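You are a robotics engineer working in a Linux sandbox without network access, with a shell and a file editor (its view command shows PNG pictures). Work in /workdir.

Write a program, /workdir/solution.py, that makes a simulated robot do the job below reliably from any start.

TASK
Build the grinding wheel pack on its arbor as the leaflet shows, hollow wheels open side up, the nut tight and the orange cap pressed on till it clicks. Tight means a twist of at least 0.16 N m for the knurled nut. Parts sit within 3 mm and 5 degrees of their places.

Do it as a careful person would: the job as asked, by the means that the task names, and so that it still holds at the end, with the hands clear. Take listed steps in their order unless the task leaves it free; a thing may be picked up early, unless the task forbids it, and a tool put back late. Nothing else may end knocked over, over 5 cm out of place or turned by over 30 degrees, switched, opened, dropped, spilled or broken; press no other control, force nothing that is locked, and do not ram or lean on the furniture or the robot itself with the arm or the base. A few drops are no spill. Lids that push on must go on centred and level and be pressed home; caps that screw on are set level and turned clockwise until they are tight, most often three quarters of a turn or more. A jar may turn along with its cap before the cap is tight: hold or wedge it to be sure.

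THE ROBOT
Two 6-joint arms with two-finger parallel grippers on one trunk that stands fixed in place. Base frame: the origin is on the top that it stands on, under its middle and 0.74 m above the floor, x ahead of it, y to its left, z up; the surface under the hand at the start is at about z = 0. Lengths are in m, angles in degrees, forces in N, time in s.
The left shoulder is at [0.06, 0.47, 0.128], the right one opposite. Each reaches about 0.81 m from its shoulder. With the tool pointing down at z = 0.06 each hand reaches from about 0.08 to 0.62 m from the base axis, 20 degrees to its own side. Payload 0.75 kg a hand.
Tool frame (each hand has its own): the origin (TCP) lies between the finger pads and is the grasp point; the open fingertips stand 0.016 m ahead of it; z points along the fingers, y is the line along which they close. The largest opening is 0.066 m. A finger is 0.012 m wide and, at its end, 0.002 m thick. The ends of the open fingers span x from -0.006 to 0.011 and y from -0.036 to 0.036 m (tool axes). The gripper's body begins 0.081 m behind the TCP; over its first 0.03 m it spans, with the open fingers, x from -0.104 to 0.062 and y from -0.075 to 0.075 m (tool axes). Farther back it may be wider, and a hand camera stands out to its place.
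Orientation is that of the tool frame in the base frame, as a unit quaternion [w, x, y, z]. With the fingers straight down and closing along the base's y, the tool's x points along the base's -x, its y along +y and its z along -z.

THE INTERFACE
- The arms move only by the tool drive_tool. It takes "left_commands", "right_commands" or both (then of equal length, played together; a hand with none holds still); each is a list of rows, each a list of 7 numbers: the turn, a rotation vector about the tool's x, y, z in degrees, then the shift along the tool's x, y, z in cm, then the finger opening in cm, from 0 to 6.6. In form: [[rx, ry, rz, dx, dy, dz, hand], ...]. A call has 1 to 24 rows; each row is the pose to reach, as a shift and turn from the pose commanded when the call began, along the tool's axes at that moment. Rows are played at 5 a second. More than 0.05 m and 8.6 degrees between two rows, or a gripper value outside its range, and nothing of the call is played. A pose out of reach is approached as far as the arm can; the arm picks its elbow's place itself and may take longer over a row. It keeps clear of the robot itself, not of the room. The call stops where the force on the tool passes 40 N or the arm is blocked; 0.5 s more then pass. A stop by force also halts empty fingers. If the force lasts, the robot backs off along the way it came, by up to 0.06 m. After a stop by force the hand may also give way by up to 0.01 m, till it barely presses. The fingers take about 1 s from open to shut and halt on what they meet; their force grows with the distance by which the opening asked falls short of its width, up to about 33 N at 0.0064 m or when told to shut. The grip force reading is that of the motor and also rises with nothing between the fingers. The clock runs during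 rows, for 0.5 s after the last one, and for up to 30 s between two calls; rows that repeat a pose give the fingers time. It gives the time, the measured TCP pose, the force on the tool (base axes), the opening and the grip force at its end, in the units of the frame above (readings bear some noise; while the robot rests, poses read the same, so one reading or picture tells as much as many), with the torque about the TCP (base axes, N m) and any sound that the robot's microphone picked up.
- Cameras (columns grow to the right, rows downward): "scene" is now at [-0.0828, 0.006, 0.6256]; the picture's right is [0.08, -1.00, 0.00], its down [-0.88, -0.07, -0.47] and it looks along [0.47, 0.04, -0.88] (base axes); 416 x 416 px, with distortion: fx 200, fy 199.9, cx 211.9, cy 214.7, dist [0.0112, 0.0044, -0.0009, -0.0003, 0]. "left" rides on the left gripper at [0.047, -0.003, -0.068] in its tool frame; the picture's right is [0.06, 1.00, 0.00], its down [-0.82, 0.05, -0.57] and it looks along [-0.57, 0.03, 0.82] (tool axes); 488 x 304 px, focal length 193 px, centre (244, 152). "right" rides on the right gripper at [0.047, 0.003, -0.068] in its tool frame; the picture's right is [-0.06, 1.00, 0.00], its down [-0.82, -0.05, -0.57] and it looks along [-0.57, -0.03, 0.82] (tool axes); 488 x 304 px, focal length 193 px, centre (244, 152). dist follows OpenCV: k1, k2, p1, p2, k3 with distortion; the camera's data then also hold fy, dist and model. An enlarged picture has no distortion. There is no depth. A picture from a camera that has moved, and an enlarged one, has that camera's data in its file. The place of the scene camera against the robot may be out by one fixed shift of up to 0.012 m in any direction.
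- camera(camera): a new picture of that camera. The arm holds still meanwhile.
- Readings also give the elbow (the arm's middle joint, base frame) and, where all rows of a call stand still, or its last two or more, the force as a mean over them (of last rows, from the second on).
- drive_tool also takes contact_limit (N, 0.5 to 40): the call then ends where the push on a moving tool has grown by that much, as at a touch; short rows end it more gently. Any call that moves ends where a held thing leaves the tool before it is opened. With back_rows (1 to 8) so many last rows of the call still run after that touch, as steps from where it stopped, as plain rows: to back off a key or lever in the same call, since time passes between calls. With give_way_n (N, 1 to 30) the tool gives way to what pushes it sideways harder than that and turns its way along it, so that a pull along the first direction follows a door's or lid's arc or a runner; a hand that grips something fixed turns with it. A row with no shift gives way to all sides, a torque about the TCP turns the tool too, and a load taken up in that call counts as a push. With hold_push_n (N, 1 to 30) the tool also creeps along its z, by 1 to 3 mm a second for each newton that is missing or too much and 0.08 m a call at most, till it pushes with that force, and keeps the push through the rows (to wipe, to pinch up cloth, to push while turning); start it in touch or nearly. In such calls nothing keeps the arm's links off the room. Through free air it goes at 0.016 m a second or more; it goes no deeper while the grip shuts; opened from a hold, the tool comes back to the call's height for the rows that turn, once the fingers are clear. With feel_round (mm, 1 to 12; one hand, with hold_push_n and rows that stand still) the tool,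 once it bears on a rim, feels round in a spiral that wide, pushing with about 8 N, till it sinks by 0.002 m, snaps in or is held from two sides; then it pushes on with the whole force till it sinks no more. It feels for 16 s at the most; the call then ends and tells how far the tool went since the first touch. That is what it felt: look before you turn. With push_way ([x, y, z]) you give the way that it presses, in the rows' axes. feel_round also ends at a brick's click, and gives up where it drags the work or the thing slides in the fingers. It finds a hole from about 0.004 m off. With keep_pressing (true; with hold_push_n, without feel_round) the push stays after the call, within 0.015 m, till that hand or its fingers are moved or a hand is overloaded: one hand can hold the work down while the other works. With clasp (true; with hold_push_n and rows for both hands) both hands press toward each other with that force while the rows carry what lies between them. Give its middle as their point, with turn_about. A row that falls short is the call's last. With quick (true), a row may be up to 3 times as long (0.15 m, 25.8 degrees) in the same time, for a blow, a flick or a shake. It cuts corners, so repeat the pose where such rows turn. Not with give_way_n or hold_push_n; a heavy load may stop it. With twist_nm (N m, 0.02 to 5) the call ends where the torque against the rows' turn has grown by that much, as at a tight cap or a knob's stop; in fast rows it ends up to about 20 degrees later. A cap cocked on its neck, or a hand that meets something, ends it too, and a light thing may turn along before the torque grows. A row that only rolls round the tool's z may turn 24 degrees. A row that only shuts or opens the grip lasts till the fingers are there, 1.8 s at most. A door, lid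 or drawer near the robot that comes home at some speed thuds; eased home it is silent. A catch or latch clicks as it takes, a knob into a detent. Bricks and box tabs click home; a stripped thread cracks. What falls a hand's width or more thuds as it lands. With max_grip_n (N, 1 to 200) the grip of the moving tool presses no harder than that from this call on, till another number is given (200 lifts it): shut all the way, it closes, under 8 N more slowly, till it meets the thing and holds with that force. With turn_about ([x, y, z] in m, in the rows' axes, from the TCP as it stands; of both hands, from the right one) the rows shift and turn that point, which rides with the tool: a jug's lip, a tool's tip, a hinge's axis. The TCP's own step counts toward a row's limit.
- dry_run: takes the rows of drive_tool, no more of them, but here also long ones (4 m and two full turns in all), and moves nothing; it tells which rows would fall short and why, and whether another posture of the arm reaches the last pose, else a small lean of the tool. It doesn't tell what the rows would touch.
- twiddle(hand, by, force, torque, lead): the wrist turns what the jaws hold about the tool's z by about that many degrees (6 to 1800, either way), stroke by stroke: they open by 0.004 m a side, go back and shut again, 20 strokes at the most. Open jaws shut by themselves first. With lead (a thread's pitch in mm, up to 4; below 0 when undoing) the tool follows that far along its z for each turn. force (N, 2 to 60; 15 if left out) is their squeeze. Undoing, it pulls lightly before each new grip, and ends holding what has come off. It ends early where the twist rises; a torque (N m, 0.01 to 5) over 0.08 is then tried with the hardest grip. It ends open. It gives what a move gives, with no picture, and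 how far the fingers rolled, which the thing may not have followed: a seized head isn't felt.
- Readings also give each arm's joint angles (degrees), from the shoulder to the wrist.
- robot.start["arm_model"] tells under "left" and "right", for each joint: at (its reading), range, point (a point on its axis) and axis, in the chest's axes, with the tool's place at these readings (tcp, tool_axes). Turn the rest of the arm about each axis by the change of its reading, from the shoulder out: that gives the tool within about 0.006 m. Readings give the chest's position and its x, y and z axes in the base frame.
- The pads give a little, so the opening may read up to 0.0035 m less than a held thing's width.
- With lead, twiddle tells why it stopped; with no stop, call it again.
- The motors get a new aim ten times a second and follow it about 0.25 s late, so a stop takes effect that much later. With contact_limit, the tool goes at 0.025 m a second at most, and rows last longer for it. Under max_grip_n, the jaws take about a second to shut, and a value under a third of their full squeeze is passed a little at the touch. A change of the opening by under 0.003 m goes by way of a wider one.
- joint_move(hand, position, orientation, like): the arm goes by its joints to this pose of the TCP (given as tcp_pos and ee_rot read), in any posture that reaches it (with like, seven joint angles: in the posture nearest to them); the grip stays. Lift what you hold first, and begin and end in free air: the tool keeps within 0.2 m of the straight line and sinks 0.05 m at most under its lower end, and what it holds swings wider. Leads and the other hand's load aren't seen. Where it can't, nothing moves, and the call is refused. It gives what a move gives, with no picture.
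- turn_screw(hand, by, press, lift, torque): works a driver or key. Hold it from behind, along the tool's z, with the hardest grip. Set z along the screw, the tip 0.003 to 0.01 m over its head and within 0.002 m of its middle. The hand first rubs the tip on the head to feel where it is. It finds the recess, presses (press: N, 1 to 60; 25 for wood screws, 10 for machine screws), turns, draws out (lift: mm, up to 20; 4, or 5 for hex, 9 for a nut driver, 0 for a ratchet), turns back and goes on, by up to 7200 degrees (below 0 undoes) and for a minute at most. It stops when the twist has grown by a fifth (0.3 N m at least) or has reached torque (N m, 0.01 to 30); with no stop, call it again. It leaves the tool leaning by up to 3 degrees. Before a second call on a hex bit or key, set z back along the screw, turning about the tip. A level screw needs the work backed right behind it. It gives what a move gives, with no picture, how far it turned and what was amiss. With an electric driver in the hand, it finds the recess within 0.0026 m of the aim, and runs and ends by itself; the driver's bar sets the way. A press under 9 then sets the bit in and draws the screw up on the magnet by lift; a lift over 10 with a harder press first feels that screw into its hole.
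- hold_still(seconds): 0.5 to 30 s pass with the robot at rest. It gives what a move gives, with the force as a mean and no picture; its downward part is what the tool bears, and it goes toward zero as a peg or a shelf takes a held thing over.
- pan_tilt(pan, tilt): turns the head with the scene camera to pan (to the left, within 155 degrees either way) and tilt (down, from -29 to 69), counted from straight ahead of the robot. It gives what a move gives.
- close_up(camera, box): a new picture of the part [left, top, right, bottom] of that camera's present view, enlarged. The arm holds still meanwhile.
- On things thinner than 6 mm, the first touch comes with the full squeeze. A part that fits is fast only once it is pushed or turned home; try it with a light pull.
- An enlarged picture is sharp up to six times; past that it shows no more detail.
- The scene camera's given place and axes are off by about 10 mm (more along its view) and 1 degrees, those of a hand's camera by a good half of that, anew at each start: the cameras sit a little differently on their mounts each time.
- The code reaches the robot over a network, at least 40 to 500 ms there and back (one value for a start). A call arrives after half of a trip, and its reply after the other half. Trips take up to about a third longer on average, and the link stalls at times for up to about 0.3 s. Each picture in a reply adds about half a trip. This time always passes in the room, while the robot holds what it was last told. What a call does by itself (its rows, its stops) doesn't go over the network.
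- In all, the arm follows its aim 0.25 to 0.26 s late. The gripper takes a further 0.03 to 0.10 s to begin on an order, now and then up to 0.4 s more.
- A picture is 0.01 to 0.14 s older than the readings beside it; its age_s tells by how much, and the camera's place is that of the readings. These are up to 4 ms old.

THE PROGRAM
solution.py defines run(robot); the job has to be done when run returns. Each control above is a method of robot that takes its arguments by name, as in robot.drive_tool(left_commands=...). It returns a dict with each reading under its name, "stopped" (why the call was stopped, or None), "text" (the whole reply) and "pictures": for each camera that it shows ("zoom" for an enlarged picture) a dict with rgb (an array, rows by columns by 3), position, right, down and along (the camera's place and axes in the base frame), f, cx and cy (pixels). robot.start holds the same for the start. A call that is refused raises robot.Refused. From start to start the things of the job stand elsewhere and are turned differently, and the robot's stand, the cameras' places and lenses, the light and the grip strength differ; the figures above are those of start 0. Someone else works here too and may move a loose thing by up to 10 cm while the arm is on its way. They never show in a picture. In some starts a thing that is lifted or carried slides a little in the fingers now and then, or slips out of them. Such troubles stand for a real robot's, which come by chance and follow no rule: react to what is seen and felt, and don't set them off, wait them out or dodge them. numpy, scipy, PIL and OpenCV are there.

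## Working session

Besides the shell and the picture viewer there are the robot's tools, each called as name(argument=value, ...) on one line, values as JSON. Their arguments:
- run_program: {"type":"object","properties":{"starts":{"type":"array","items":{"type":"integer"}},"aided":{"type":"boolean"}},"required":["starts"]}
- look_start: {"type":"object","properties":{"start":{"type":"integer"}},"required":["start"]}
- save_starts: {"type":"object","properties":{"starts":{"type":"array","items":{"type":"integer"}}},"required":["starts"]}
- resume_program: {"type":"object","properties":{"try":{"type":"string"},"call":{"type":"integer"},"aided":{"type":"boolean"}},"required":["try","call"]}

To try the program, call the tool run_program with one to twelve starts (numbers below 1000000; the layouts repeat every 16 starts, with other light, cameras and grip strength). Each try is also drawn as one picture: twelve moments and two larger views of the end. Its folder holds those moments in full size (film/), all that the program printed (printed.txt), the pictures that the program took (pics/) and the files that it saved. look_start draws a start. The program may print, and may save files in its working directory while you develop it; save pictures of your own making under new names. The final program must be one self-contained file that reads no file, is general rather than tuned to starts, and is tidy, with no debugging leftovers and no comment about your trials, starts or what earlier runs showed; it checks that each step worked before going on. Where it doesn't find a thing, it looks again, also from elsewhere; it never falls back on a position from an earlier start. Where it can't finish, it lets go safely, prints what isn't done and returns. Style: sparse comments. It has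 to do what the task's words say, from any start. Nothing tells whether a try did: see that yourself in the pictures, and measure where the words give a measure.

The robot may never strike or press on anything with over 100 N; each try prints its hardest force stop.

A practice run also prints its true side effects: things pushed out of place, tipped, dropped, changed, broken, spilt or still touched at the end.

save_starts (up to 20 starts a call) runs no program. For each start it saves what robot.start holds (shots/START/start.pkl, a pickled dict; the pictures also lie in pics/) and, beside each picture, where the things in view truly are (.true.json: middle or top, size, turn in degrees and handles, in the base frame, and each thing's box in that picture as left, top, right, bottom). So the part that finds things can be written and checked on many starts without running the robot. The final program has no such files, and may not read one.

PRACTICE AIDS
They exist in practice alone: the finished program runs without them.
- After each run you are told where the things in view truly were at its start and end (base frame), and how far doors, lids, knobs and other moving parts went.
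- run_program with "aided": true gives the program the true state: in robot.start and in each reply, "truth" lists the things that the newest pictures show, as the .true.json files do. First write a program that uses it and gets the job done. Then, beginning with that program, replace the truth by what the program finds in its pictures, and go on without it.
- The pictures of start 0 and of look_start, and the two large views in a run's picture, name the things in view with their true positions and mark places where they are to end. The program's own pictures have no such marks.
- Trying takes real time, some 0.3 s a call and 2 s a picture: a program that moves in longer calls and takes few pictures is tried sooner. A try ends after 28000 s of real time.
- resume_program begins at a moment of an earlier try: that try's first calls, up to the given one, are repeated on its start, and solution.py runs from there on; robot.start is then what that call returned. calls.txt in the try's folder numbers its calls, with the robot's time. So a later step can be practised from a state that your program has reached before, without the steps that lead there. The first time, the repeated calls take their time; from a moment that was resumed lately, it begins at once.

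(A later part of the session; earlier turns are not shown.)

```bash
cd /workdir && cat dev/f_room.py dev/g_plan.py dev/dbg.py
```

```text
from e_find import *  # DEV


def box_skin(low, high):
    points = grid(*(np.linspace(a, b, (b - a) // 16 + 2) for a, b in zip(low, high)))
    return points[((points == low) | (points == high)).any(1)] * MM


def box_gap(points, low, high):
    return norm(points - np.clip(points, np.multiply(low, MM), np.multiply(high, MM)), axis=1)


def drum(radius, low, high):
    return np.vstack([circle(radius, 16) + Z * z for z in (low, high)]) * MM


HAND = np.vstack([box_skin((-41, -75, -106), (37, 75, -81)), box_skin((-116, -28, -140), (-41, 28, -98)),
                  box_skin((36, -13, -90), (64, 13, -64)), box_skin((-41, -25, -175), (24, 25, -106)),
                  box_skin((-24, -24, -81), (24, 24, -71))])
POLE = Shape([(0, 0), (30, 0), (30, 600), (0, 600)]), upright(np.zeros(3), np.array([-0.14, 0, 0.6]))
FOOT = Shape([(0, 0), (55, 0), (55, 14), (35, 14), (35, 50), (0, 50)]), Pose()
BASES = [(Shape([(0, 0), (108, 0), (108, 20), (78, 20), (78, 190), (0, 190)]), Pose(p=[0.06, y, 0])) for y in (0.47, -0.47)]


class Thing:
    """A part and its pose: in the room, or in the tool's frame while a hand holds it."""

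    def __init__(self, part, pose):
        self.part, self.pose = part, pose


class Room:
    """What stands where."""

    def __init__(self):
        self.arbor = self.leaflet = None
        self.stack, self.boards, self.pegs, self.things = Arbor(0), [], [], []

    def floor_gaps(self, points):
        gaps = [points[:, 2]] + [box_gap(board.inv(points), (-75, -115, -9), (75, 115, 10)) for board in self.boards]
        if self.arbor:
            gaps.append(box_gap(self.arbor.inv(points), (-45, -50, -9), (45, 50, 11)))
        return np.min(gaps + [PEG.shape.distance(points - peg + 3 * MM * Z) for peg in self.pegs], 0)

    def side_gaps(self, points, skip=None):
        bodies = [POLE, FOOT, *BASES] + [(thing.part.shape, thing.pose) for thing in self.things if thing is not skip]
        if self.arbor:
            bodies.append((self.stack, self.arbor))
        gaps = [shape.distance(pose.inv(points)) for shape, pose in bodies]
        if self.leaflet:
            local = self.leaflet.inv(points)
            front = local @ unit(np.array([-265, 0, 152]))
            gaps.append(np.maximum(front, box_gap(local, (0, -210, 0), (193, 210, 265))) - 8 * MM)
        return np.min(gaps, 0)

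    def gaps(self, arm, joints, opening, load=None, skip=None):
        """How far the arm keeps from the floor, and from all that stands on it."""
        tool, _, places = arm.chain(joints)
        slim = [finger_points(opening, 1), finger_points(opening, -1)] + ([load.pose(load.part.hull)] if load else [])
        slim, links = tool(np.vstack(slim)), np.linspace(0, 1, 7)[:, None]
        links = np.vstack([places[4] + 0.03 * tool.z * links[::3], places[4] + (places[2] - places[4]) * links])
        points = np.vstack([slim, tool(HAND), links])
        padding = np.repeat([0, 4 * MM, 45 * MM], [len(slim), len(HAND), len(links)])
        return (self.floor_gaps(points) - padding).min(), (self.side_gaps(points, skip) - padding).min()

    def support(self, point):
        """The height of what lies under a point."""
        if any(norm((point - peg)[:2]) < 8 * MM for peg in self.pegs):
            return 18 * MM
        return 10 * MM if self.floor_gaps(np.array([[*point[:2], 5 * MM]]))[0] < 1e-6 else 0.0

    def in_sight(self, eye, point, radius):
        """Whether a thing at this point shows clear of the arbor."""
        share = np.linspace(0.05, 1, 40)[:, None]
        return (self.stack.distance(self.arbor.inv(point + (eye - point) * share)) > 0.6 * radius * (1 - share[:, 0])).all()

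    def blank(self, view):
        """Rules out what shows the leaflet, the arbor or the robot."""
        hulls = [self.leaflet(LEAFLET.corners), POLE[1](drum(24, 0, 450)), drum(55, 0, 10)]
        hulls += [pose(drum(*size)) for _, pose in BASES for size in ((110, 0, 20), (78, 0, 170))]
        hulls += [self.arbor(drum(o[:, 0].max(), o[:, 1].min(), o[:, 1].max())) for o in self.stack.outlines[1:]]
        hulls += [self.arbor(drum(22, 31, 44)), self.arbor(drum(10, 44, 168))]
        for hull in hulls:
            ahead = view.pose.inv(hull)[:, 2] > 0.02
            if ahead.sum() > 2:
                view.free[view.silhouette(hull[ahead], 2)] = 0
        return view
from f_room import *  # DEV

PAD = np.array([3, 0, 9]) * MM  # the middle of the finger pads, in the tool frame
FINGERTIPS = np.array([3.5, 0, 16]) * MM
STANDOFF = 0.07
HOVER = 12 * MM


def spread_for(part):
    return min(2 * part.radius + 14 * MM, OPEN)


def release_for(step):
    """How wide the fingers open on the arbor: there is little room inside a hollow wheel."""
    return 2 * PACK[step].radius + 6 * MM if step and PACK[step - 1].hollow else spread_for(PACK[step])


def tilt_of(part, axis):
    tilt = angle(axis, Z)
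    return tilt if part.hollow else min(tilt, 180 - tilt)


def backed(pose, distance):
    return pose.shifted(-distance * pose.z)


class Planner:
    """Chooses grasps, ways onto the arbor, resting places and routes."""

    def __init__(self, room, arms):
        self.room, self.arms, self.known = room, arms, {}

    def free(self, arm, pose, opening, margin, load=None, skip=None):
        """The joint angles for a pose that is in reach and clear of everything, else None."""
        joints = arm.reach(pose)
        if joints is not None and min(self.room.gaps(arm, joints, opening, load, skip)) > margin:
            return joints

    def route(self, arm, goal):
        """Postures that lead to the goal, with the arm raised on the way as far as need be."""
        def gap(joints):
            return min(self.room.gaps(arm, joints, max(arm.opening, 0.02), arm.load))

        start, up = arm.posture, -np.eye(6)[1]
        ends = [(arm.chain(joints)[0].p, gap(joints)) for joints in (start, goal)]
        legs = {}

        def leg(first, last):
            key = (*first, *last)
            if key not in legs:
                legs[key] = arm.arc(first, last) if abs(first - last).max() > 0.01 else []
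                for joints in legs[key]:
                    at = arm.chain(joints)[0].p
                    needed = min([20 * MM] + [own - 1.5 * MM + 0.12 * norm(at - end) for end, own in ends])
                    if joints[1] < arm.limits[1, 0] + 5 or gap(joints) < needed:
                        legs[key] = None
                        break
            return legs[key]

        lifts = sorted(grid([0, 6, 12, 20, 30, 45], [0, 6, 12, 20, 30, 45]).tolist(), key=sum)
        for fold in (0, 25):
            for first, last in lifts:
                tuck = fold * (np.eye(6)[2] + up)
                stops = [start, start + first * up + tuck, goal + last * up + tuck, goal]
                if all(leg(a, b) is not None for a, b in ((stops[0], stops[1]), (stops[2], stops[3]), (stops[1], stops[2]))):
                    return [joints for a, b in zip(stops, stops[1:]) for joints in leg(a, b)]
        raise Trouble("there is no free way")

    def mounting(self, arm, step, load):
        """The best way to bring a held part onto the arbor: its cost and the tool's poses over the tip and at its lowest."""
        part, room = load.part, self.room
        axis = load.pose.z if part.hollow or load.pose.z[2] < 0 else -load.pose.z
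        if angle(axis, -Z) > 62:
            return None
        level = swing(DOWN @ axis, Z) @ DOWN
        stack, opening = Arbor.after(step), release_for(step)
        fingers = np.vstack([finger_points(opening, 1), finger_points(opening, -1)])
        fingers, hand = ((points - load.pose.p) @ level.T for points in (fingers, HAND))
        low = top = TIP + part.height / 2 + HOVER
        while low > seat_of(step) + part.height / 2 and stack.distance(fingers + Z * (low - MM)).min() > 2.5 * MM \
                and (stack.distance(hand + Z * (low - MM)).min() > 7 * MM and hand[:, 2].min() + low > 0.04):
            low -= MM
        if low + part.height / 2 > TIP and part is not CAP:
            return None
        options = []
        for yaw in arm.heading(room.arbor.p) + np.arange(-180, 180, 20):
            R = turn(Z * yaw) @ level
            poses = [Pose(R, room.arbor(Z * height) - R @ load.pose.p) for height in (top, low)]
            joints = [arm.reach(poses[0])]
            joints += [None if joints[0] is None else arm.reach(poses[1])]
            if joints[1] is not None and abs(joints[0] - joints[1]).max() < 40:
                options.append((max(map(arm.strain, joints)), poses, joints))
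        for cost, poses, joints in sorted(options, key=lambda option: option[0]):
            if min(room.gaps(arm, joints[0], opening)) > 0 and room.gaps(arm, joints[1], opening)[1] > 0:
                return (cost + 0.03 * (low - seat_of(step) - part.height / 2) / MM, *poses)

    def sequel(self, arm, step, lean):
        """What it will cost to go on with a part that is gripped at this lean to its axis."""
        part = PACK[step]
        if not part.hollow and abs(lean) > 90:
            lean = (lean + 360) % 360 - 180
        if (arm, step, lean) not in self.known:
            way = self.mounting(arm, step, Thing(part, Pose(facing_down(0, lean).T, PAD)))
            self.known[arm, step, lean] = way[0] if way else 20 if abs(lean) < 60 else 35 if abs(lean) < 145 else np.inf
        return self.known[arm, step, lean]

    def grasp(self, thing, step, near=None, margin=2.5 * MM):
        """The best grasp of a thing: its cost, the arm and the tool's pose. An arm that is near keeps its posture if it can."""
        part, axis = thing.part, thing.pose.z
        axis = axis if part.hollow or axis[2] > 0 else -axis
        frame = turn(Z * np.degrees(np.arctan2(axis[1], axis[0]))) @ turn(Y * angle(axis, Z))
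        wide = part.outline[part.outline[:, 0] == part.shape.radius, 1] * MM
        waist = thing.pose.p + axis * (wide.min() if part.hollow and part is not CAP else 0)
        options = []
        for arm in self.arms:
            for spin, lean in grid(np.arange(0, 360, 15 if margin else 7.5), np.arange(-180, 180, 7.5)):
                R = frame @ facing_down(spin, lean)
                if R[2, 2] < -0.62 and abs(R[2, 1]) < 0.42:
                    cost = self.sequel(arm, step, lean) + 0.03 * angle(R[:, 2], -Z) + 12 * abs(R[2, 1])
                    cost += 5 * norm(waist - arm.shoulder) + (lean < 0)
                    if near:
                        cost += 0.04 * norm(turn_of(R @ arm.pose.R.T)) if arm is near else 6
                    options.append((cost, arm, Pose(R, waist - R @ PAD)))
        best = np.inf, None, None
        for cost, arm, tool in sorted(options, key=lambda option: option[0]):
            if cost >= best[0]:
                break
            joints = arm.reach(tool)
            if joints is not None and cost + arm.strain(joints) < best[0]:
                extra, tool = self.fitted(arm, thing, tool, waist, margin)
                if cost + arm.strain(joints) + extra < best[0]:
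                    best = cost + arm.strain(joints) + extra, arm, tool
        return best if best[1] else None

    def fitted(self, arm, thing, tool, waist, margin):
        """Raises a grasp till the fingers clear the floor; with what that and the things around it cost."""
        part, room = thing.part, self.room
        fingers = np.vstack([finger_points(opening, side) for side in (1, -1)
                             for opening in np.linspace(2 * part.radius, spread_for(part), 3)])
        most = 3 * MM if part.hollow and part is not CAP else part.height / 2 + 1 * MM
        lifts = [lift for lift in np.arange(0, most, 0.5 * MM) if room.floor_gaps(tool(fingers) + Z * lift).min() > 2.5 * MM]
        if not lifts:
            return np.inf, None
        tool, gaps = tool.shifted(Z * lifts[0]), []
        for distance in (0, 0.025, STANDOFF):
            joints = arm.reach(backed(tool, distance))
            floor, side = (0, 0) if joints is None else room.gaps(arm, joints, spread_for(part), skip=thing)
            if floor < 2 * MM or side <= margin:
                return np.inf, None
            gaps.append(side)
        hidden = not room.in_sight((backed(tool, STANDOFF) @ arm.mount).p, waist, part.radius)
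        return 0.6 * lifts[0] / MM + 0.4 * max(18 - min(gaps) / MM, 0) + 15 * hidden, tool

    def resting(self, arm, step):
        """The tool's pose for setting the held part down on free table, as near upright as it can be put."""
        part, room, load = arm.load.part, self.room, arm.load
        tilts = {lean: tilt_of(part, facing_down(0, lean) @ load.pose.z) for lean in np.arange(-40, 46, 2.5)}
        standing = min(tilts.values()) < 22
        leans = sorted(tilts, key=lambda lean: abs(tilts[lean] - (0 if standing else 88)) + 0.2 * abs(lean))[:4:3]
        spots = grid(np.arange(-0.01, 0.5, 0.025), np.arange(-0.42, 0.43, 0.025), [5 * MM])
        room_at = room.side_gaps(spots)
        for board in room.boards:
            room_at = np.minimum(room_at, box_gap(board.inv(spots), (-75, -115, 0), (75, 115, 10)))
        room_at = np.minimum(room_at, norm((spots - room.arbor.p)[:, :2], axis=1) - 0.09)
        cost = norm(spots - arm.pose.p, axis=1) * 0.3 + abs(norm(spots - arm.shoulder, axis=1) - 0.38) - 3 * np.minimum(room_at, 0.09)
        for spot in spots[[i for i in np.argsort(cost) if room_at[i] > part.radius + 20 * MM][:25]]:
            for lean, yaw in grid(leans, arm.heading(spot) + np.array([0, 45, -45, 90, -90, 135, -135])):
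                R = facing_down(yaw, lean)
                lowest = (load.pose(part.hull) @ R.T)[:, 2].min()
                tool = Pose(R, [*(spot - R @ load.pose.p)[:2], 1.5 * MM - lowest])
                if self.free(arm, tool, spread_for(part), 1 * MM) is None \
                        or self.free(arm, tool.shifted(0.04 * Z), spread_for(part), 10 * MM, load) is None:
                    continue
                axis = (tool @ load.pose).z
                lying = upright([*spot[:2], part.radius], axis * [1, 1, 0])
                if standing or self.grasp(Thing(part, lying), step):
                    return tool
        raise Trouble("there is no place to set it down")

    def vantage(self, point, radius):
        """An arm and its posture for a look at a point."""
        for height, lean in ((0.12, 0), (0.12, 20), (0.16, 20), (0.2, 20), (0.14, 35), (0.2, 35)):
            for arm in sorted(self.arms, key=lambda arm: norm(point - arm.shoulder)):
                for yaw in arm.heading(point) + np.array([0, 40, -40, 80, -80, 120, -120]):
                    tool = backed(Pose(facing_down(yaw, lean), point), height)
                    joints = self.free(arm, tool, OPEN, 15 * MM)
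                    if joints is not None and self.room.in_sight((tool @ arm.mount).p, point, radius):
                        return arm, joints
import pickle, sys, os, time, cv2, numpy as np
np.set_printoptions(precision=1,suppress=True,linewidth=220)
class S: f=None; n=0; calls=0; t=0; robot=None; on=True
def note(*a):
    if S.f is None: S.f=open('out.txt','w') if S.robot else sys.stdout
    print(f'[{S.calls} {S.t:.0f}s]',*[round(float(x),2) if isinstance(x,(float,np.floating)) else x for x in a],file=S.f,flush=True)
def shot(name,view,*things):
    if not S.robot: return
    from b_fit import visible
    sc=2
    im=cv2.resize(view.rgb[...,::-1],None,fx=sc,fy=sc,interpolation=cv2.INTER_CUBIC)
    fr=cv2.resize(view.free,None,fx=sc,fy=sc); cs,_=cv2.findContours(np.uint8(fr<0.5),cv2.RETR_LIST,cv2.CHAIN_APPROX_SIMPLE); cv2.drawContours(im,cs,-1,(255,255,0),1)
    for t in things:
        shape,pose=t[:2]; p,tg=visible(view,shape,pose,t[2] if len(t)>2 else None); uv,n=view.lines(pose(p),tg@pose.R.T); s=view.support(uv,n,1.0)
        for (u,v),q in zip(uv,s):
            if abs(u)<5000 and abs(v)<5000: cv2.circle(im,(int((u*sc-0.5)*16),int((v*sc-0.5)*16)),16,(0,255,0) if q>0.3 else (255,0,255),-1,cv2.LINE_AA,4)
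    os.makedirs('dbg',exist_ok=True); S.n+=1
    cv2.imwrite(f'dbg/{S.calls:04d}_{name.replace(" ","_")}.jpg',im,[1,85])
def keep(name,obj):
    if not S.robot: return
    os.makedirs('keep',exist_ok=True); pickle.dump(obj,open(f'keep/{S.calls:04d}_{name.replace(" ","_")}.pkl','wb'))
class Logged:
    def __init__(s,robot):
        s.r=robot; s.start=robot.start; s.Refused=robot.Refused; s.f=open('log.pk','wb'); pickle.dump(('start',{},robot.start),s.f); S.robot=s; S.f=None; S.calls=0; s.truth=robot.start.get('truth')
    def __getattr__(s,name):
        def f(**k):
            r=getattr(s.r,name)(**k); S.calls+=1; S.t=r.get('time_s',S.t)
            if 'truth' in r: s.truth=r['truth']
            q=dict(r)
            if q.get('pictures'): q['pictures']={a:{k2:v for k2,v in b.items() if k2!='rgb'} for a,b in q['pictures'].items()}
            pickle.dump((name,k,q),s.f); s.f.flush()
            return r
        return f
def load(run):
    f=open(run+'/log.pk','rb'); out=[]
    try:
        while 1: out.append(pickle.load(f))
    except EOFError: return out
def save_job(job):
    st=dict(step=job.step,arbor=job.room.arbor,leaflet=job.room.leaflet,boards=job.room.boards,pegs=job.room.pegs,err=job.head.error,
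            things=[(t.part.name,t.pose) for t in job.room.things],
            arms=[dict(offsets=a.offsets,mount=a.mount,first_mount=a.first_mount,slack=a.slack,aim=a.aim,reply={k:v for k,v in a.reply.items() if k!='pictures'},joints=a.joints) for a in job.arms],calls=S.calls)
    keep('job',st); note('saved')
def load_job(robot,run,first=None,which=-1):
    import glob,h_job as J
    st=pickle.load(open(sorted(glob.glob(run+'/keep/*_job.pkl'))[which],'rb')); now=robot.start; robot.start=load(first or run)[0][2]; job=J.Job(robot); r=job.room
    job.step=st['step']; r.arbor,r.leaflet,r.boards,r.pegs,job.head.error=st['arbor'],st['leaflet'],st['boards'],st['pegs'],st['err']; r.stack=J.Arbor.after(job.step)
    r.things=[J.Thing(next(p for p in J.PACK if p.name==n),P) for n,P in st['things']]
    for a,d in zip(job.arms,st['arms']):
        for k,v in d.items(): setattr(a,k,v)
        a.read(now)
    return job
```

```bash
cd /workdir && sed -n 1,260p dev/h_job.py
```

```text
from g_plan import *  # DEV

TILES = grid([0.0, 0.22, 0.44], [0.39, 0.13, -0.13, -0.39], [0.01])


class Job:
    def __init__(self, robot):
        self.robot, self.room, self.step = robot, Room(), 0
        self.arms, self.head = [Arm(robot, side) for side in ("left", "right")], Head(robot)
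        self.plan = Planner(self.room, self.arms)
        self.doubted, self.lost, self.clicked = [], False, False

    # Moving about

    def travel(self, arm, goal):
        """Takes an arm to a posture, with the other one out of the way."""
        for other in self.arms:
            if other is not arm:
                self.park(other)
        self.swing(arm, goal)

    def swing(self, arm, goal):
        if goal is None:
            raise Trouble("a pose is out of reach")
        if arm.follow(arm.chain(joints)[0] for joints in self.plan.route(arm, goal)):
            raise Trouble("the arm was stopped on its way")

    def park(self, arm):
        if not arm.parked:
            self.swing(arm, arm.reach(arm.home))

    def withdraw(self, arm, distance=0.05, skip=None):
        """Draws the hand back the way that keeps it clearest of things."""
        start, options = arm.pose, []
        for way in (Z, unit(Z - start.z), -start.z):
            joints = [arm.solve(start.shifted(way * distance * share), arm.posture) for share in (0.15, 0.3, 0.5, 0.75, 1)]
            if joints[-1] is not None and joints[-1][2] > 15:
                gaps = [min(self.room.gaps(arm, j, arm.opening, arm.load, skip)) for j in joints]
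                options.append((np.minimum(gaps, 6 * MM).sum() + 0.01 * gaps[-1], start.shifted(way * distance)))
        if not options:
            return self.withdraw(arm, 0.7 * distance, skip)
        return arm.move(max(options, key=lambda option: option[0])[1])

    # Finding things

    def set_up(self):
        """Finds the arbor and tunes the cameras and arms on it."""
        for arm in self.arms:
            self.park(arm)
            if not any(arm.find_mount() for _ in range(2)):
                raise Trouble("a hand camera doesn't show its fingers")
        shape = self.room.stack
        view = self.head.look(np.array([0.22, 0, 0.03]), 0.19)
        shifts = grid(np.arange(-0.06, 0.06, 0.003), np.arange(-0.14, 0.14, 0.003), [-0.03, 0, 0.03])
        for guess in search(view, shape, [Pose(p=[x, 0, 0]) for x in (0.12, 0.22, 0.32)], shifts, 2):
            view = self.head.look(guess(Z * 0.07), 0.1)
            score, seen = find_arbor(view, shape, guess, 0.012, 0.03, 0, 40)
            note('scene arbor', score, seen.p / MM, turn_of(seen.R))  # DEV
            if score > 0.45:
                break
        else:
            raise Trouble("the arbor isn't to be seen")
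        yaw, sightings = turn_of(seen.R)[2], []
        self.room.arbor = Pose(turn(Z * yaw), view.on_level(view.project(seen.p), 0))
        for arm in self.arms:
            count, heading = 0, arm.heading(self.room.arbor.p)
            for roll, lean, short in ((0, 0, 0.05), (60, 25, 0), (-60, 5, 0.02), (0, 30, 0.02), (30, 10, 0.06), (-30, 20, 0.03)):
                point = self.room.arbor(Z * 0.225) - turn(Z * heading) @ X * short
                postures = (arm.reach(Pose(facing_down(heading, lean + more) @ turn(Z * roll), point)) for more in range(0, 25, 5))
                self.travel(arm, next((joints for joints in postures if joints is not None), None))
                view = arm.look(self.room.arbor(Z * 0.09), 0.075)
                score, pose = find_arbor(view, shape, self.room.arbor, *((0.02, 0.008, 0, 0) if count else (0.035, 0.016, 4, 4)))
                note('  sighting', arm.side, score, pose.p / MM, turn_of(pose.R)); shot('arbor', view, (shape, pose))  # DEV
                if score > 0.52:
                    sightings.append((arm, arm.joints, view.pose.inv @ pose))
                    self.room.arbor = calibrate(self.arms, sightings, self.room.arbor, yaw)
                    count += 1
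                if count == 3:
                    break
            if count < 2:
                raise Trouble("a hand camera doesn't show the arbor")
        self.head.error = self.room.arbor @ seen.inv
        self.survey()

    def survey(self):
        """Looks over the whole table with the head."""
        for arm in self.arms:
            self.park(arm)
        room, view = self.room, self.head.look(np.array([0.3, 0, 0.06]), 0.46)
        room.leaflet = find_leaflet(view)
        room.boards = find_boards(view)
        room.pegs = [peg for board in room.boards for peg in board(PEGS) if sample(view.tint("wood"), view.project(peg[None])) < 0.5]
        note('leaflet', room.leaflet.p / MM, match(view, LEAFLET, room.leaflet)[0], 'boards', [b.p / MM for b in room.boards], len(room.pegs))  # DEV
        views = [room.blank(self.head.look(point, 0.16)) for point in TILES]
        room.things = []
        self.take_note(find_parts(views, PACK[self.step:]))

    def take_note(self, fits):
        room = self.room
        for score, part, pose in fits:
            if sum(thing.part is part for thing in room.things) < PACK[self.step:].count(part) \
                    and not any(overlap(part, pose.p, thing.part, thing.pose.p) for thing in room.things) \
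                    and sum(kind is part and norm(point - pose.p) < 0.015 for kind, point in self.doubted) < 2:
                room.things.append(Thing(part, pose))
                note('  found', part.name, score, pose.p / MM, angle(pose.z, Z))  # DEV

    def seek(self, parts):
        """Looks with the hands for what the head can't see: first round the arbor and the pole, then all over."""
        room = self.room
        behind = unit((room.arbor.p - camera_pose(self.head.lens).p) * [1, 1, 0])
        points = [room.arbor.p + turn(Z * way) @ behind * out for way, out in ((0, 0.07), (0, 0.14), (90, 0.07), (-90, 0.07), (180, 0.07))]
        for point in [*points, *grid([0.0, 0.14, 0.28, 0.42], [0.08, -0.08, 0.22, -0.22, 0.36, -0.36], [0])]:
            if all(any(thing.part is part for thing in room.things) for part in parts):
                return
            spot = self.plan.vantage(point + 0.01 * Z, 0.02)
            if spot:
                self.travel(*spot)
                view = room.blank(spot[0].look(point + 0.01 * Z, 0.09))
                shot('seek', view)  # DEV
                self.take_note(find_parts([view], PACK[self.step:]))

    def find(self, part):
        def known():
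            return [thing for thing in self.room.things if thing.part is part]

        if not known():
            self.survey()
        if not known():
            self.seek([part])
        if not known():
            self.doubted = []
            raise Trouble("it isn't to be seen")
        return known()[0]

    def rested(self, view, part, pose):
        """The pose with the part lying level on what is under it, if the picture bears that out; else the given one."""
        fits = [(likeness(view, part, pose), pose)]
        for floor in (0, 10 * MM, 18 * MM):
            point = view.on_level(view.project(pose.p), floor + part.height / 2)
            if abs(self.room.support(point) - floor) < MM and abs(point[2] - pose.p[2]) < 12 * MM:
                level = locate(view, part.shape, upright(point, Z * np.sign(pose.z[2])), 2 * MM, 0, (np.array([20, 20, 0.4]) * MM, 0.1))
                fits.append((likeness(view, part, level) + (0.25 if floor > 15 * MM else 0.06), level))
        return max(fits, key=lambda fit: fit[0])[1]

    def inspect(self, arm, thing):
        """Takes a first close look at a thing and at the boards beside it."""
        part, room = thing.part, self.room
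        view = arm.look(thing.pose.p, part.radius + 0.035)
        score, pose = fit_part(view, part, thing.pose.p, 0.02, 8 * MM)
        rivals = [other for other in {*PACK, PEG} if other is not part and other.colour == part.colour]
        rival = max([0] + [fit_part(view, other, pose.p, 8 * MM, 16 * MM, False)[0] for other in rivals])
        note('  inspect', part.name, score, 'rival', rival, (pose.p - thing.pose.p) / MM, angle(pose.z, Z)); shot('far', view, (part.shape, pose))  # DEV
        if score < max(FAINT, rival - 0.03):
            self.doubted.append((part, thing.pose.p))
            room.things.remove(thing)
            raise Trouble("it isn't where it was seen")
        for i, board in enumerate(room.boards):
            if box_gap(board.inv(pose.p[None]), (-75, -115, 0), (75, 115, 30))[0] < 0.03:
                room.boards[i] = refine(view, BOARD, board, [10, 6, 3, 2], (np.array([3, 3, 0.05]) * MM, [0.02, 0.02, 0.5]))
        thing.pose = self.rested(view, part, pose)
        note('    rested', thing.pose.p / MM, angle(thing.pose.z, Z), likeness(view, part, thing.pose))  # DEV

    def track(self, arm, thing, reach):
        """Follows a thing from close by, where its size also tells how far off it is."""
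        part = thing.part
        view = arm.look(thing.pose.p, part.radius + 0.015)
        level = abs(thing.pose.z[2]) > 0.999
        pose = locate(view, part.shape, thing.pose, reach, 4 * MM, (4 * MM, 0.7 if level else 6))
        score = likeness(view, part, pose)
        note('  track', score, match(view, part.shape, pose)[0], (pose.p - thing.pose.p) / MM, angle(pose.z, thing.pose.z)); shot('near', view, (part.shape, pose))  # DEV
        if score < 0.8 * FAINT:
            self.room.things.remove(thing)
            raise Trouble("it has gone from its place")
        thing.pose = Pose(thing.pose.R, pose.p) if level else pose

    def check_load(self, arm):
        """Makes sure of the held part, and of how it sits in the fingers. Gives the picture."""
        load, part = arm.load, arm.load.part
        if arm.opening < 0.5 * min(2 * part.radius, part.height):
            raise Trouble("it slipped out of the fingers")
        expected = arm.pose @ load.pose
        view = arm.look(expected.p - 0.01 * Z, 0.045)
        pose = refine(view, part.shape, expected, [4, 3, 2, 1.5, 1, 1], (0.6 * MM, 1))
        score = likeness(view, part, pose)
        other, moved = fit_part(view, part, expected.p, 10 * MM, 4 * MM, score < 0.45)
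        moved = refine(view, part.shape, moved, [2, 1.5, 1, 1], (5 * MM, 10))
        note('  in hand', score, (arm.pose.inv @ pose).p / MM, angle(pose.z, expected.z), 'free', other, (arm.pose.inv @ moved).p / MM, angle(moved.z, expected.z), 'was', load.pose.p / MM, arm.opening / MM)  # DEV
        if other > score + 0.05:
            score, pose = other, moved
        shot('held', view, (part.shape, pose))  # DEV
        load.pose = arm.pose.inv @ pose
        return view, score

    # Handling parts

    def pick(self, thing, step):
        """Lifts a thing; gives the arm that holds it."""
        part, arm = thing.part, None
        for _ in range(4):
            choice = self.plan.grasp(thing, step, arm) or self.plan.grasp(thing, step, arm, 0)
            if not choice:
                if arm:
                    raise Trouble("the fingers can't get at it")
                spot = self.plan.vantage(thing.pose.p, part.radius)
                if not spot:
                    raise Trouble("the hands can't get at it")
                arm = spot[0]
                self.travel(*spot)
            else:
                cost, chosen, grip = choice
                standoff = backed(grip, STANDOFF)
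                note('  grasp', cost, chosen.side, 'lean', angle(grip.z, -Z), angle(grip.z, -thing.pose.z), chosen.reach(grip))  # DEV
                if chosen is arm and norm(arm.pose.p - standoff.p) < 0.025 and norm(turn_of(arm.pose.R @ grip.R.T)) < 12:
                    break
                arm = chosen
                self.travel(arm, arm.reach(standoff))
            self.inspect(arm, thing)
        else:
            raise Trouble("it gives no steady picture")
        arm.aim = spread_for(part)
        arm.move(backed(grip, 0.028))
        for reach in (10 * MM, 4 * MM):
            before = thing.pose.p
            self.track(arm, thing, reach)
            grip = grip.shifted(thing.pose.p - before)
            if reach > 5 * MM:
                arm.settle(backed(grip, 0.024), 1.5 * MM, 5 * MM, 2, grip.z)
                if arm.move(backed(grip, 2 * MM), 0.008, contact_limit=22):
                    note('   touch', (arm.pose.p - grip.p) / MM)  # DEV
        arm.settle(grip, 1.2 * MM, 1.5 * MM, 3)
        note('  at grip', (arm.pose.p - grip.p) / MM, arm.force)  # DEV
        if norm(arm.pose.p - grip.p) > 4 * MM:
            raise Trouble("the fingers don't get round it")
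        arm.fingers(0)
        held = arm.pose.inv @ thing.pose
        note('  shut', arm.opening / MM, held.p / MM)  # DEV
        if abs(arm.opening + 1.5 * MM - 2 * part.radius) > 4 * MM:
            arm.fingers(spread_for(part))
            self.room.things.remove(thing)
            raise Trouble("the fingers didn't get hold of it")
        self.room.things.remove(thing)
        arm.load = Thing(part, Pose(swing(held.z, held.z * [1, 0, 1]) @ held.R, held.p * [1, 0, 1]))
        arm.move(arm.pose.shifted(0.014 * Z))
        self.withdraw(arm, 0.03)
        self.check_load(arm)
        return arm

    def set_down(self, arm, step):
        part, tool = arm.load.part, self.plan.resting(arm, step)
        self.travel(arm, arm.reach(tool.shifted(0.04 * Z)))
        arm.move(tool.shifted(6 * MM * Z))
        arm.move(tool, 0.004, contact_limit=15)
        arm.settle(tool, 3 * MM, 1.5 * MM, 1)
        thing = Thing(part, arm.pose @ arm.load.pose)
        note('  set down', thing.pose.p / MM, angle(thing.pose.z, Z), arm.force)  # DEV
        self.let_go(arm, spread_for(part))
        self.room.things.insert(0, thing)
        self.withdraw(arm, 0.06, thing)
        self.inspect(arm, thing)
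```

```bash
cd /workdir && sed -n 260,520p dev/h_job.py; cat dev/tools.py; cat tmp/t2.py; cat tmp/sum.sh
```

```text
    def let_go(self, arm, opening):
        arm.ease()
        arm.fingers(opening)
        arm.load = None

    # Work at the arbor

    def line_up(self, arm):
        """Brings the held part over the arbor's tip. Gives the tool's pose with the part's foot at the tip's
        height, and the lowest that the foot may go; None if the part is held too awkwardly."""
        part, room = arm.load.part, self.room
        for _ in range(4):
            way = self.plan.mounting(arm, self.step, arm.load)
            if not way:
                return None
            if norm(arm.pose.p - way[1].p) > 0.015 or norm(turn_of(arm.pose.R @ way[1].R.T)) > 8:
                self.travel(arm, arm.reach(way[1]))
            view, score = self.check_load(arm)
            held = arm.pose @ arm.load.pose
            seen = refine(view, room.stack, room.arbor, [4, 3, 2, 1.5, 1, 1], (2 * MM, 0.2), (part.shape, held))
            note('  arbor offset', (seen(Z * TIP) - room.arbor(Z * TIP)) / MM, match(view, room.stack, seen, (part.shape, held))[0]); shot('over', view, (room.stack, seen, (part.shape, held)))  # DEV
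            lean = swing(held.z * np.sign(held.z[2]), Z)
            top = arm.pose.turned(lean, held.p).shifted(seen(Z * (TIP + part.height / 2)) - held.p)
            if norm(turn_of(lean)) < 8 and norm((top.p - arm.pose.p)[:2]) < 8 * MM:
                arm.settle(top.shifted(7 * MM * Z), 1.2 * MM, 3 * MM, 4)
                note('  over tip', (arm.pose.p - top.p) / MM, arm.force)  # DEV
                return top, (way[2] @ arm.load.pose).p[2] - part.height / 2
        raise Trouble("it doesn't keep still in the fingers")

    def wriggle(self, arm, goal, axis):
        """Goes down to a pose while twisting to and fro about the axis, as over a step in the shaft."""
        heights = np.arange(0, (arm.pose.p - goal.p)[2] - 0.6 * MM, 1.2 * MM)[::-1]
        return arm.follow((goal.shifted(Z * height).turned(turn(Z * 8 * np.sin(i * np.pi / 4)), axis)
                           for i, height in enumerate(heights, 1)), contact_limit=18)

    def thread_on(self, arm, top, lowest):
        """Lowers the held part onto the arbor and lets it go. False if it doesn't go over the tip."""
        part, width = arm.load.part, arm.opening

        def foot():
            return TIP + (arm.pose.p - top.p)[2]

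        def lower(height, twisting=False):
            goal = top.shifted(Z * (max(height, lowest) - TIP))
            for _ in range(3):
                if (arm.pose.p - goal.p)[2] > 2.5 * MM and abs(arm.opening - width) < MM and arm.force[2] < 16:
                    if twisting:
                        self.wriggle(arm, goal, (top @ arm.load.pose).p)
                    else:
                        arm.move(goal, 0.008, contact_limit=18)
                    note('  lowered', twisting, max(height, lowest) / MM, foot() / MM, (arm.pose.p - top.p)[:2] / MM, arm.force, arm.opening / MM)  # DEV

        lower(TIP - 14 * MM, part in (NUT, CAP))
        if arm.opening < part.radius:
            raise Trouble("it slipped out of the fingers")
        if foot() > TIP - (3.5 if part is CAP else 6) * MM:
            arm.ease()
            arm.move(top.shifted(HOVER * Z))
            return False
        if part is CAP:
            self.press_cap(arm)
        elif part is NUT:
            lower(seat_of(self.step) + THREAD, True)
        else:
            lower(SHOULDER + 6 * MM)
            lower(SHOULDER - 14 * MM, True)
            if foot() < SHOULDER - 7 * MM:
                lower(lowest)
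        self.let_go(arm, release_for(self.step))
        self.leave_arbor(arm)
        return True

    def press_cap(self, arm):
        start = arm.pose.p
        for _ in range(25):
            self.clicked = self.clicked or "snap" in arm.sounds
            if self.clicked or arm.force[2] > 26 or norm(arm.pose.p - start) > 10 * MM or arm.nudge(-3 * MM * Z):
                break
            note('   press', (arm.pose.p - self.room.arbor.p) / MM, arm.force)  # DEV
        self.clicked = self.clicked or "snap" in arm.sounds

    def leave_arbor(self, arm):
        clear = arm.pose.shifted(Z * max(TIP + 0.03 - arm.pose.p[2], 0.015))
        if arm.move(clear) or arm.pose.p[2] < clear.p[2] - 6 * MM:
            arm.move(clear)

    def over_arbor(self, opening, roll=0):
        """Brings the nearer hand over the arbor, as upright as it can stand there."""
        arbor = self.room.arbor
        arm = min(self.arms, key=lambda arm: norm(arm.shoulder - arbor.p))
        poses = (Pose(facing_down(arm.heading(arbor.p), lean) @ turn(Z * roll), arbor(Z * (TIP + 0.032))) for lean in range(0, 30, 4))
        postures = (arm.reach(pose) for pose in poses)
        self.travel(arm, next((joints for joints in postures if joints is not None), None))
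        arm.fingers(opening)
        return arm, facing_down(arm.heading(arbor.p)) @ turn(Z * roll)

    def on_arbor(self, arm):
        """How well the part of this step shows on the arbor, and the place of its foot."""
        part, room = PACK[self.step], self.room
        seat, screen = seat_of(self.step) + part.height / 2, (room.stack, room.arbor)
        view = arm.look(room.arbor(Z * max(seat, (seat + SHOULDER) / 2)), 0.055)
        heights = sorted(np.arange(seat - 3 * MM, TIP + part.height / 2 + 2 * MM, 1.5 * MM),
                         key=lambda height: -match(view, part.shape, Pose(p=room.arbor(Z * height)), screen, 3)[0])
        fits = [refine(view, part.shape, Pose(p=room.arbor(Z * height)), [3, 2, 1.5, 1, 1], (np.array([1, 1, 5]) * MM, 1), screen)
                for height in heights[:4] + [seat]]
        fits += [locate(view, part.shape, Pose(p=room.arbor(Z * height)), 3 * MM, 0, (3 * MM, 10), screen) for height in heights[:2]]
        score, pose = max(((likeness(view, part, pose, screen), pose) for pose in fits), key=lambda fit: fit[0])
        note('  on arbor', score, (pose.p - room.arbor(Z * seat)) / MM, angle(pose.z, Z), 'at seat', likeness(view, part, fits[4], screen)); shot('seated', view, (part.shape, pose, screen))  # DEV
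        return score, pose.p - Z * part.height / 2

    def fit_on(self):
        """Gets the part of this step onto the arbor."""
        part = PACK[self.step]
        if self.lost:
            self.lost = False
            if self.on_arbor(self.over_arbor(OPEN)[0])[0] > FAINT:
                return
        for _ in range(4):
            arm = self.pick(self.find(part), self.step)
            arm.sounds = ""
            for _ in range(4):
                place = self.line_up(arm)
                if not place:
                    break
                if self.thread_on(arm, *place):
                    return
            self.set_down(arm, self.step)
        raise Trouble("it can't be got over the arbor's tip")

    def seat(self):
        """Makes sure that the part has slid right down; where it hangs, the fingertips help it on."""
        part, arbor = PACK[self.step], self.room.arbor
        rest = seat_of(self.step) + THREAD * (part is NUT)
        arm = next((arm for arm in self.arms if norm((arm.pose.p - arbor.p)[:2]) < 0.03), None) or self.over_arbor(OPEN)[0]
        for roll in (90, 0, 45, -45, None):
            score, foot = self.on_arbor(arm)
            if score > 0.7 * FAINT and foot[2] < rest + 2.5 * MM:
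                return
            if roll is None:
                raise Trouble("it isn't seen to sit in its place")
            arm, R = self.over_arbor(0.024, roll)
            if score > 0.7 * FAINT or roll == 45:
                hanging = foot[2] + part.rise if score > 0.7 * FAINT else TIP
                tips = max(rest + part.rise - 3 * MM, min(hanging - 12 * MM, SHOULDER - 5 * MM), TIP - 0.075)
                goal = Pose(R, arbor(Z * tips) - R @ FINGERTIPS)
                arm.settle(goal.shifted(Z * (max(TIP, hanging) + 6 * MM - tips)))
                arm.move(goal.shifted(Z * (hanging + 6 * MM - tips)), 0.008, contact_limit=18)
                for _ in range(3):
                    if (arm.pose.p - goal.p)[2] > 2.5 * MM and arm.force[2] < 12:
                        self.wriggle(arm, goal, arbor.p)
                        note('  helped on', (arm.pose.p - goal.p) / MM, arm.force)  # DEV
                arm.ease()
                self.leave_arbor(arm)
                arm.fingers(0.05)

    def screw_down(self):
        """Turns the nut down stroke by stroke, and then in small steps until the twist shows it to be tight."""
        arm, R = self.over_arbor(0.04, -150)
        seat, idle, wanted = seat_of(self.step), [], 0.27
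        for _ in range(20):
            score, foot = self.on_arbor(arm)
            if score < 0.6 * FAINT or not seat - 3 * MM < foot[2] < seat + THREAD + 4 * MM:
                foot = self.room.arbor(Z * (seat + THREAD / 2))
            grip = Pose(R, foot + Z * (NUT.height + 1 * MM))
            arm.settle(grip, 1.2 * MM, 2 * MM, 3)
            arm.roll(5)
            idle.append(arm.torque[2])
            arm.fingers(0)
            start, twist = arm.posture[5], 0
            if abs(arm.opening + 1.5 * MM - 2 * NUT.radius) > 4 * MM:
                arm.fingers(0.04)
                raise Trouble("the fingers don't get hold of it")
            if arm.roll(250, twist_nm=0.1):
                for _ in range(14):
                    if twist < wanted and not arm.roll(4):
                        twist = max(twist, arm.torque[2] - np.median(idle))
                        note('   twist', arm.posture[5], arm.torque[2] * 10, np.median(idle) * 10)  # DEV
            else:
                idle.append(arm.torque[2])
            note('  stroke', start, arm.posture[5], np.array(idle[-2:]) * 10, arm.force)  # DEV
            self.let_go(arm, 0.04)
            if twist >= wanted:
                self.leave_arbor(arm)
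                score, foot = self.on_arbor(arm)
                if abs(foot[2] - seat) > 3 * MM:
                    raise Trouble("it is tight but stands too high")
                return
            wanted = max(wanted - 0.04 * (twist > 0.12), 0.2)
            arm.roll(-abs(arm.posture[5] - start) - 5)
        raise Trouble("it doesn't get tight")

    def click_cap(self):
        """Presses on the cap with shut fingers, unless it has clicked already."""
        if not self.clicked:
            arm, R = self.over_arbor(0.008)
            score, foot = self.on_arbor(arm)
            above = Pose(R, self.room.arbor(Z * (max(foot[2], seat_of(self.step)) + CAP.height + 3 * MM)) - R @ FINGERTIPS)
            arm.sounds = ""
            arm.settle(above)
            self.press_cap(arm)
            arm.ease()
            self.leave_arbor(arm)
            if not self.clicked:
                raise Trouble("it doesn't click")
        self.seat()

    # The whole job

    def make_safe(self):
        """Leaves both hands empty and clear of things."""
        for arm in self.arms:
            if arm.load:
                arm.fingers(0)
                if arm.opening > 5 * MM:
                    self.set_down(arm, self.step)
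                else:
                    arm.load, self.lost = None, True
            if not arm.parked:
                arm.ease()
                arm.fingers(max(arm.aim, arm.opening + 5 * MM))
                self.withdraw(arm)

    def persist(self, action, tries):
        for left in range(tries - 1, -1, -1):
            try:
                return action()
            except Trouble as trouble:
                note('TROUBLE', trouble)  # DEV
                if not left:
                    raise
            self.persist(self.make_safe, 2) if action != self.make_safe else None
            if action == self.fit_on:
                self.survey()

    def build(self, last=len(PACK)):
        while self.step < last:
            part = PACK[self.step]
            note('STEP', self.step, part.name)  # DEV
            self.room.stack = Arbor.after(self.step)
            self.persist(self.fit_on, 8)
            self.persist(self.click_cap if part is CAP else self.seat, 2)
            if part is NUT:
                self.persist(self.screw_down, 2)
            self.step += 1
        self.room.stack = Arbor.after(self.step)
        for arm in self.arms:
            self.park(arm)
import sys,pickle; sys.path.insert(0,'/workdir/dev'); sys.path.insert(0,'/workdir/tmp')
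from b_fit import *
from mk import mont
np.set_printoptions(precision=2,suppress=True,linewidth=200)
def given(c):
    R=np.array([c['right'],c['down'],c['along']]).T
    return Pose(Rotation.from_matrix(R).as_matrix(),c['position'])
def toolpose(r,h):
    q=r[h+'_ee_rot']; return Pose(Rotation.from_quat([q[1],q[2],q[3],q[0]]).as_matrix(),r[h+'_tcp_pos'])
def zooms(run):
    log=pickle.load(open(run+'/log.pkl','rb')); last=dict(log[0][2]); out=[]
    for n,k,r in log[1:]:
        last.update({a:b for a,b in r.items() if a!='pictures'})
        if n=='close_up': out.append((k['camera'],r['pictures']['zoom'],dict(last)))
    return log[0][2],out
def draw(view,shape,pose,screen=None,sc=2,im=None,col=(0,255,0)):
    if im is None: im=cv2.resize(view.rgb[...,::-1],None,fx=sc,fy=sc,interpolation=cv2.INTER_CUBIC)
    p,t=visible(view,shape,pose,screen); uv,n=view.lines(pose(p),t@pose.R.T); s=view.support(uv,n,1.0)
    for (u,v),q in zip(uv,s):
        if abs(u)<5000 and abs(v)<5000: cv2.circle(im,(int((u*sc-0.5)*16),int((v*sc-0.5)*16)),16,col if q>0.3 else (255,0,255),-1,cv2.LINE_AA,4)
    return im
from c_models import *
def mount_from(c,r,h):
    M=toolpose(r,h).inv@given(c); v=View(c,M); F=Fingers(r[h+'_opening'])
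    t=np.clip((v.image.max(2)-0.2)/0.15,0,1); d=View(dict(c,rgb=np.uint8(np.dstack([t]*3)*200+30)),M)
    sh=shifts_round(v,np.array([0,0,.016]),0.02,0.0015,np.arange(-20,21,2)*MM)
    P=Pose(p=sh[scan(d,F,Pose(),sh,2*v.f/193).argmax()]); P=refine(d,F,P,[4,3,2,2],(0.02,0.5)); P=refine(v,F,P,[1.5,1,1,1],(0.02,2),prior=Pose())
    return M,P.inv@M,match(v,F,P)[0]
def calview(c,cal):
    return View(c,given(c)@cal[0].inv@cal[1])
def bundle(mk,params,obs,iters=6,spread=(2,1.5,1,1,1,1),sig=1.0):
    """obs: list of [view,pose]; mk(params)->shape. numeric jacobian through nearest model points"""
    from scipy.spatial import cKDTree
    params=np.array(params,float); p0=params.copy(); n=len(params)
    for it in range(iters):
        S=mk(params); Sd=[mk(params+0.02*np.eye(n)[i]) for i in range(n)]
        H=np.eye(n)/sig**2; g=(p0-params)/sig**2
        for o in obs:
            v=o[0]; o[1]=P=refine(v,S,o[1],[spread[it]]*3)
            p,t=visible(v,S,P); uv,nr=v.lines(P(p),t@P.R.T); off,w=v.nearest_edges(uv,nr,spread[it])
            J=[]
            for i in range(n):
                q,_=visible(v,Sd[i],P); d,k=cKDTree(q).query(p); ok=d<0.05*MM
                J.append(((v.project(P(q[k]))-uv)*nr).sum(1)*ok/0.02)
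            for i in range(6):
                e=np.eye(6)[i]; Q=Pose(turn(e[3:]*0.01)@P.R,P.p+e[:3]*1e-5); J.append(((v.project(Q(p))-uv)*nr).sum(1)/0.01)
            J=np.array(J).T; A=J.T@(J*w[:,None]); b=J.T@(w*off); Di=np.linalg.inv(A[n:,n:]+1e-3*np.eye(6))
            H+=A[:n,:n]-A[:n,n:]@Di@A[n:,:n]; g+=b[:n]-A[:n,n:]@Di@b[n:]
        params=params+np.linalg.solve(H,g)
    return params,np.sqrt(np.diag(np.linalg.inv(H)))
from ds import *
from e_find import *
import time
np.set_printoptions(precision=0)
def masks(v,A,L):
    v.free[v.silhouette(L(LEAFLET.corners),3)]=0
    for r,z0,z1 in((32,10,26),(22,26,44),(10,44,168)):
        v.free[v.silhouette(A(np.vstack([circle(r,16)+Z*z for z in(z0,z1)])*MM),2)]=0
    for c,r,h in(((0,0,0),55,10),((60,470,0),110,20),((60,-470,0),110,20),((60,470,0),80,170),((60,-470,0),80,170),((-50,470,0),80,80),((-50,-470,0),80,80)):
        v.free[v.silhouette((np.vstack([circle(r,16)+Z*z for z in(0,h)])+c)*MM,2)]=0
    v.free[v.silhouette(np.vstack([circle(22,16),circle(22,16)+[-110,0,450]])*MM,2)]=0
ims=[]
def crop(V,r):
    s,part,P=r; v=max(V,key=lambda v:likeness(v,part,P)); im=draw(v,part.shape,P,sc=2); u=np.int32(v.project(P.p)*2); im=cv2.copyMakeBorder(im,60,60,60,60,0)[u[1]:u[1]+120,u[0]:u[0]+120].copy()
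    cv2.putText(im,f'{s:.2f} {part.name[:5]}',(2,10),0,0.4,(0,0,255)); return im
for run in sorted(glob.glob('runs/01[12]_start*'))[int(sys.argv[1])::2]:
    t0=time.time(); sv=scene_view(run); L=find_leaflet(sv); A=Pose(*get(run,'arbor')); T=[t for t in get(run,'truth') if t['name'] in NAMES]
    V=[mkview(d) for d in get(run,'tiles')]
    for v in V: masks(v,A,L)
    res=find_parts(V,PACK); o=''; bad=''
    for t in T:
        part=PACK[NAMES[t['name']]]; near=[r for r in res if r[1] is part and norm(r[2].p-t['centre'])<0.033]
        if not near: bad+=f" MISS {t['name']}"; continue
        b=near[0]; res=[r for r in res if r is not b]; tl=angle(b[2].z,Z); tl=tl if part.hollow else min(tl,180-tl)
        o+=f" {part.name[:4]} {b[0]:.2f}"+(f"(tilt {tl:.0f}/{t['tilt']})" if abs(tl-t['tilt'])>7 else '')
    print(run[5:],round(time.time()-t0),o,bad,' | false',*[f'{r[1].name[:5]} {r[0]:.2f} {r[2].p[:2]/MM}' for r in res[:3]],len(res))
#!/bin/bash
# brief of runs
for r in "$@"; do echo "== $r"; grep -e TROUBLE -e heard -e Error -e helped -e "set down" -e "stopped" -e STEP $r/out.txt | awk '/STEP/{s=$0;next}{if(s!=""){print s;s=""};print}' | cut -c1-130 | head -${N:-25}; tail -1 $r/out.txt; done
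```

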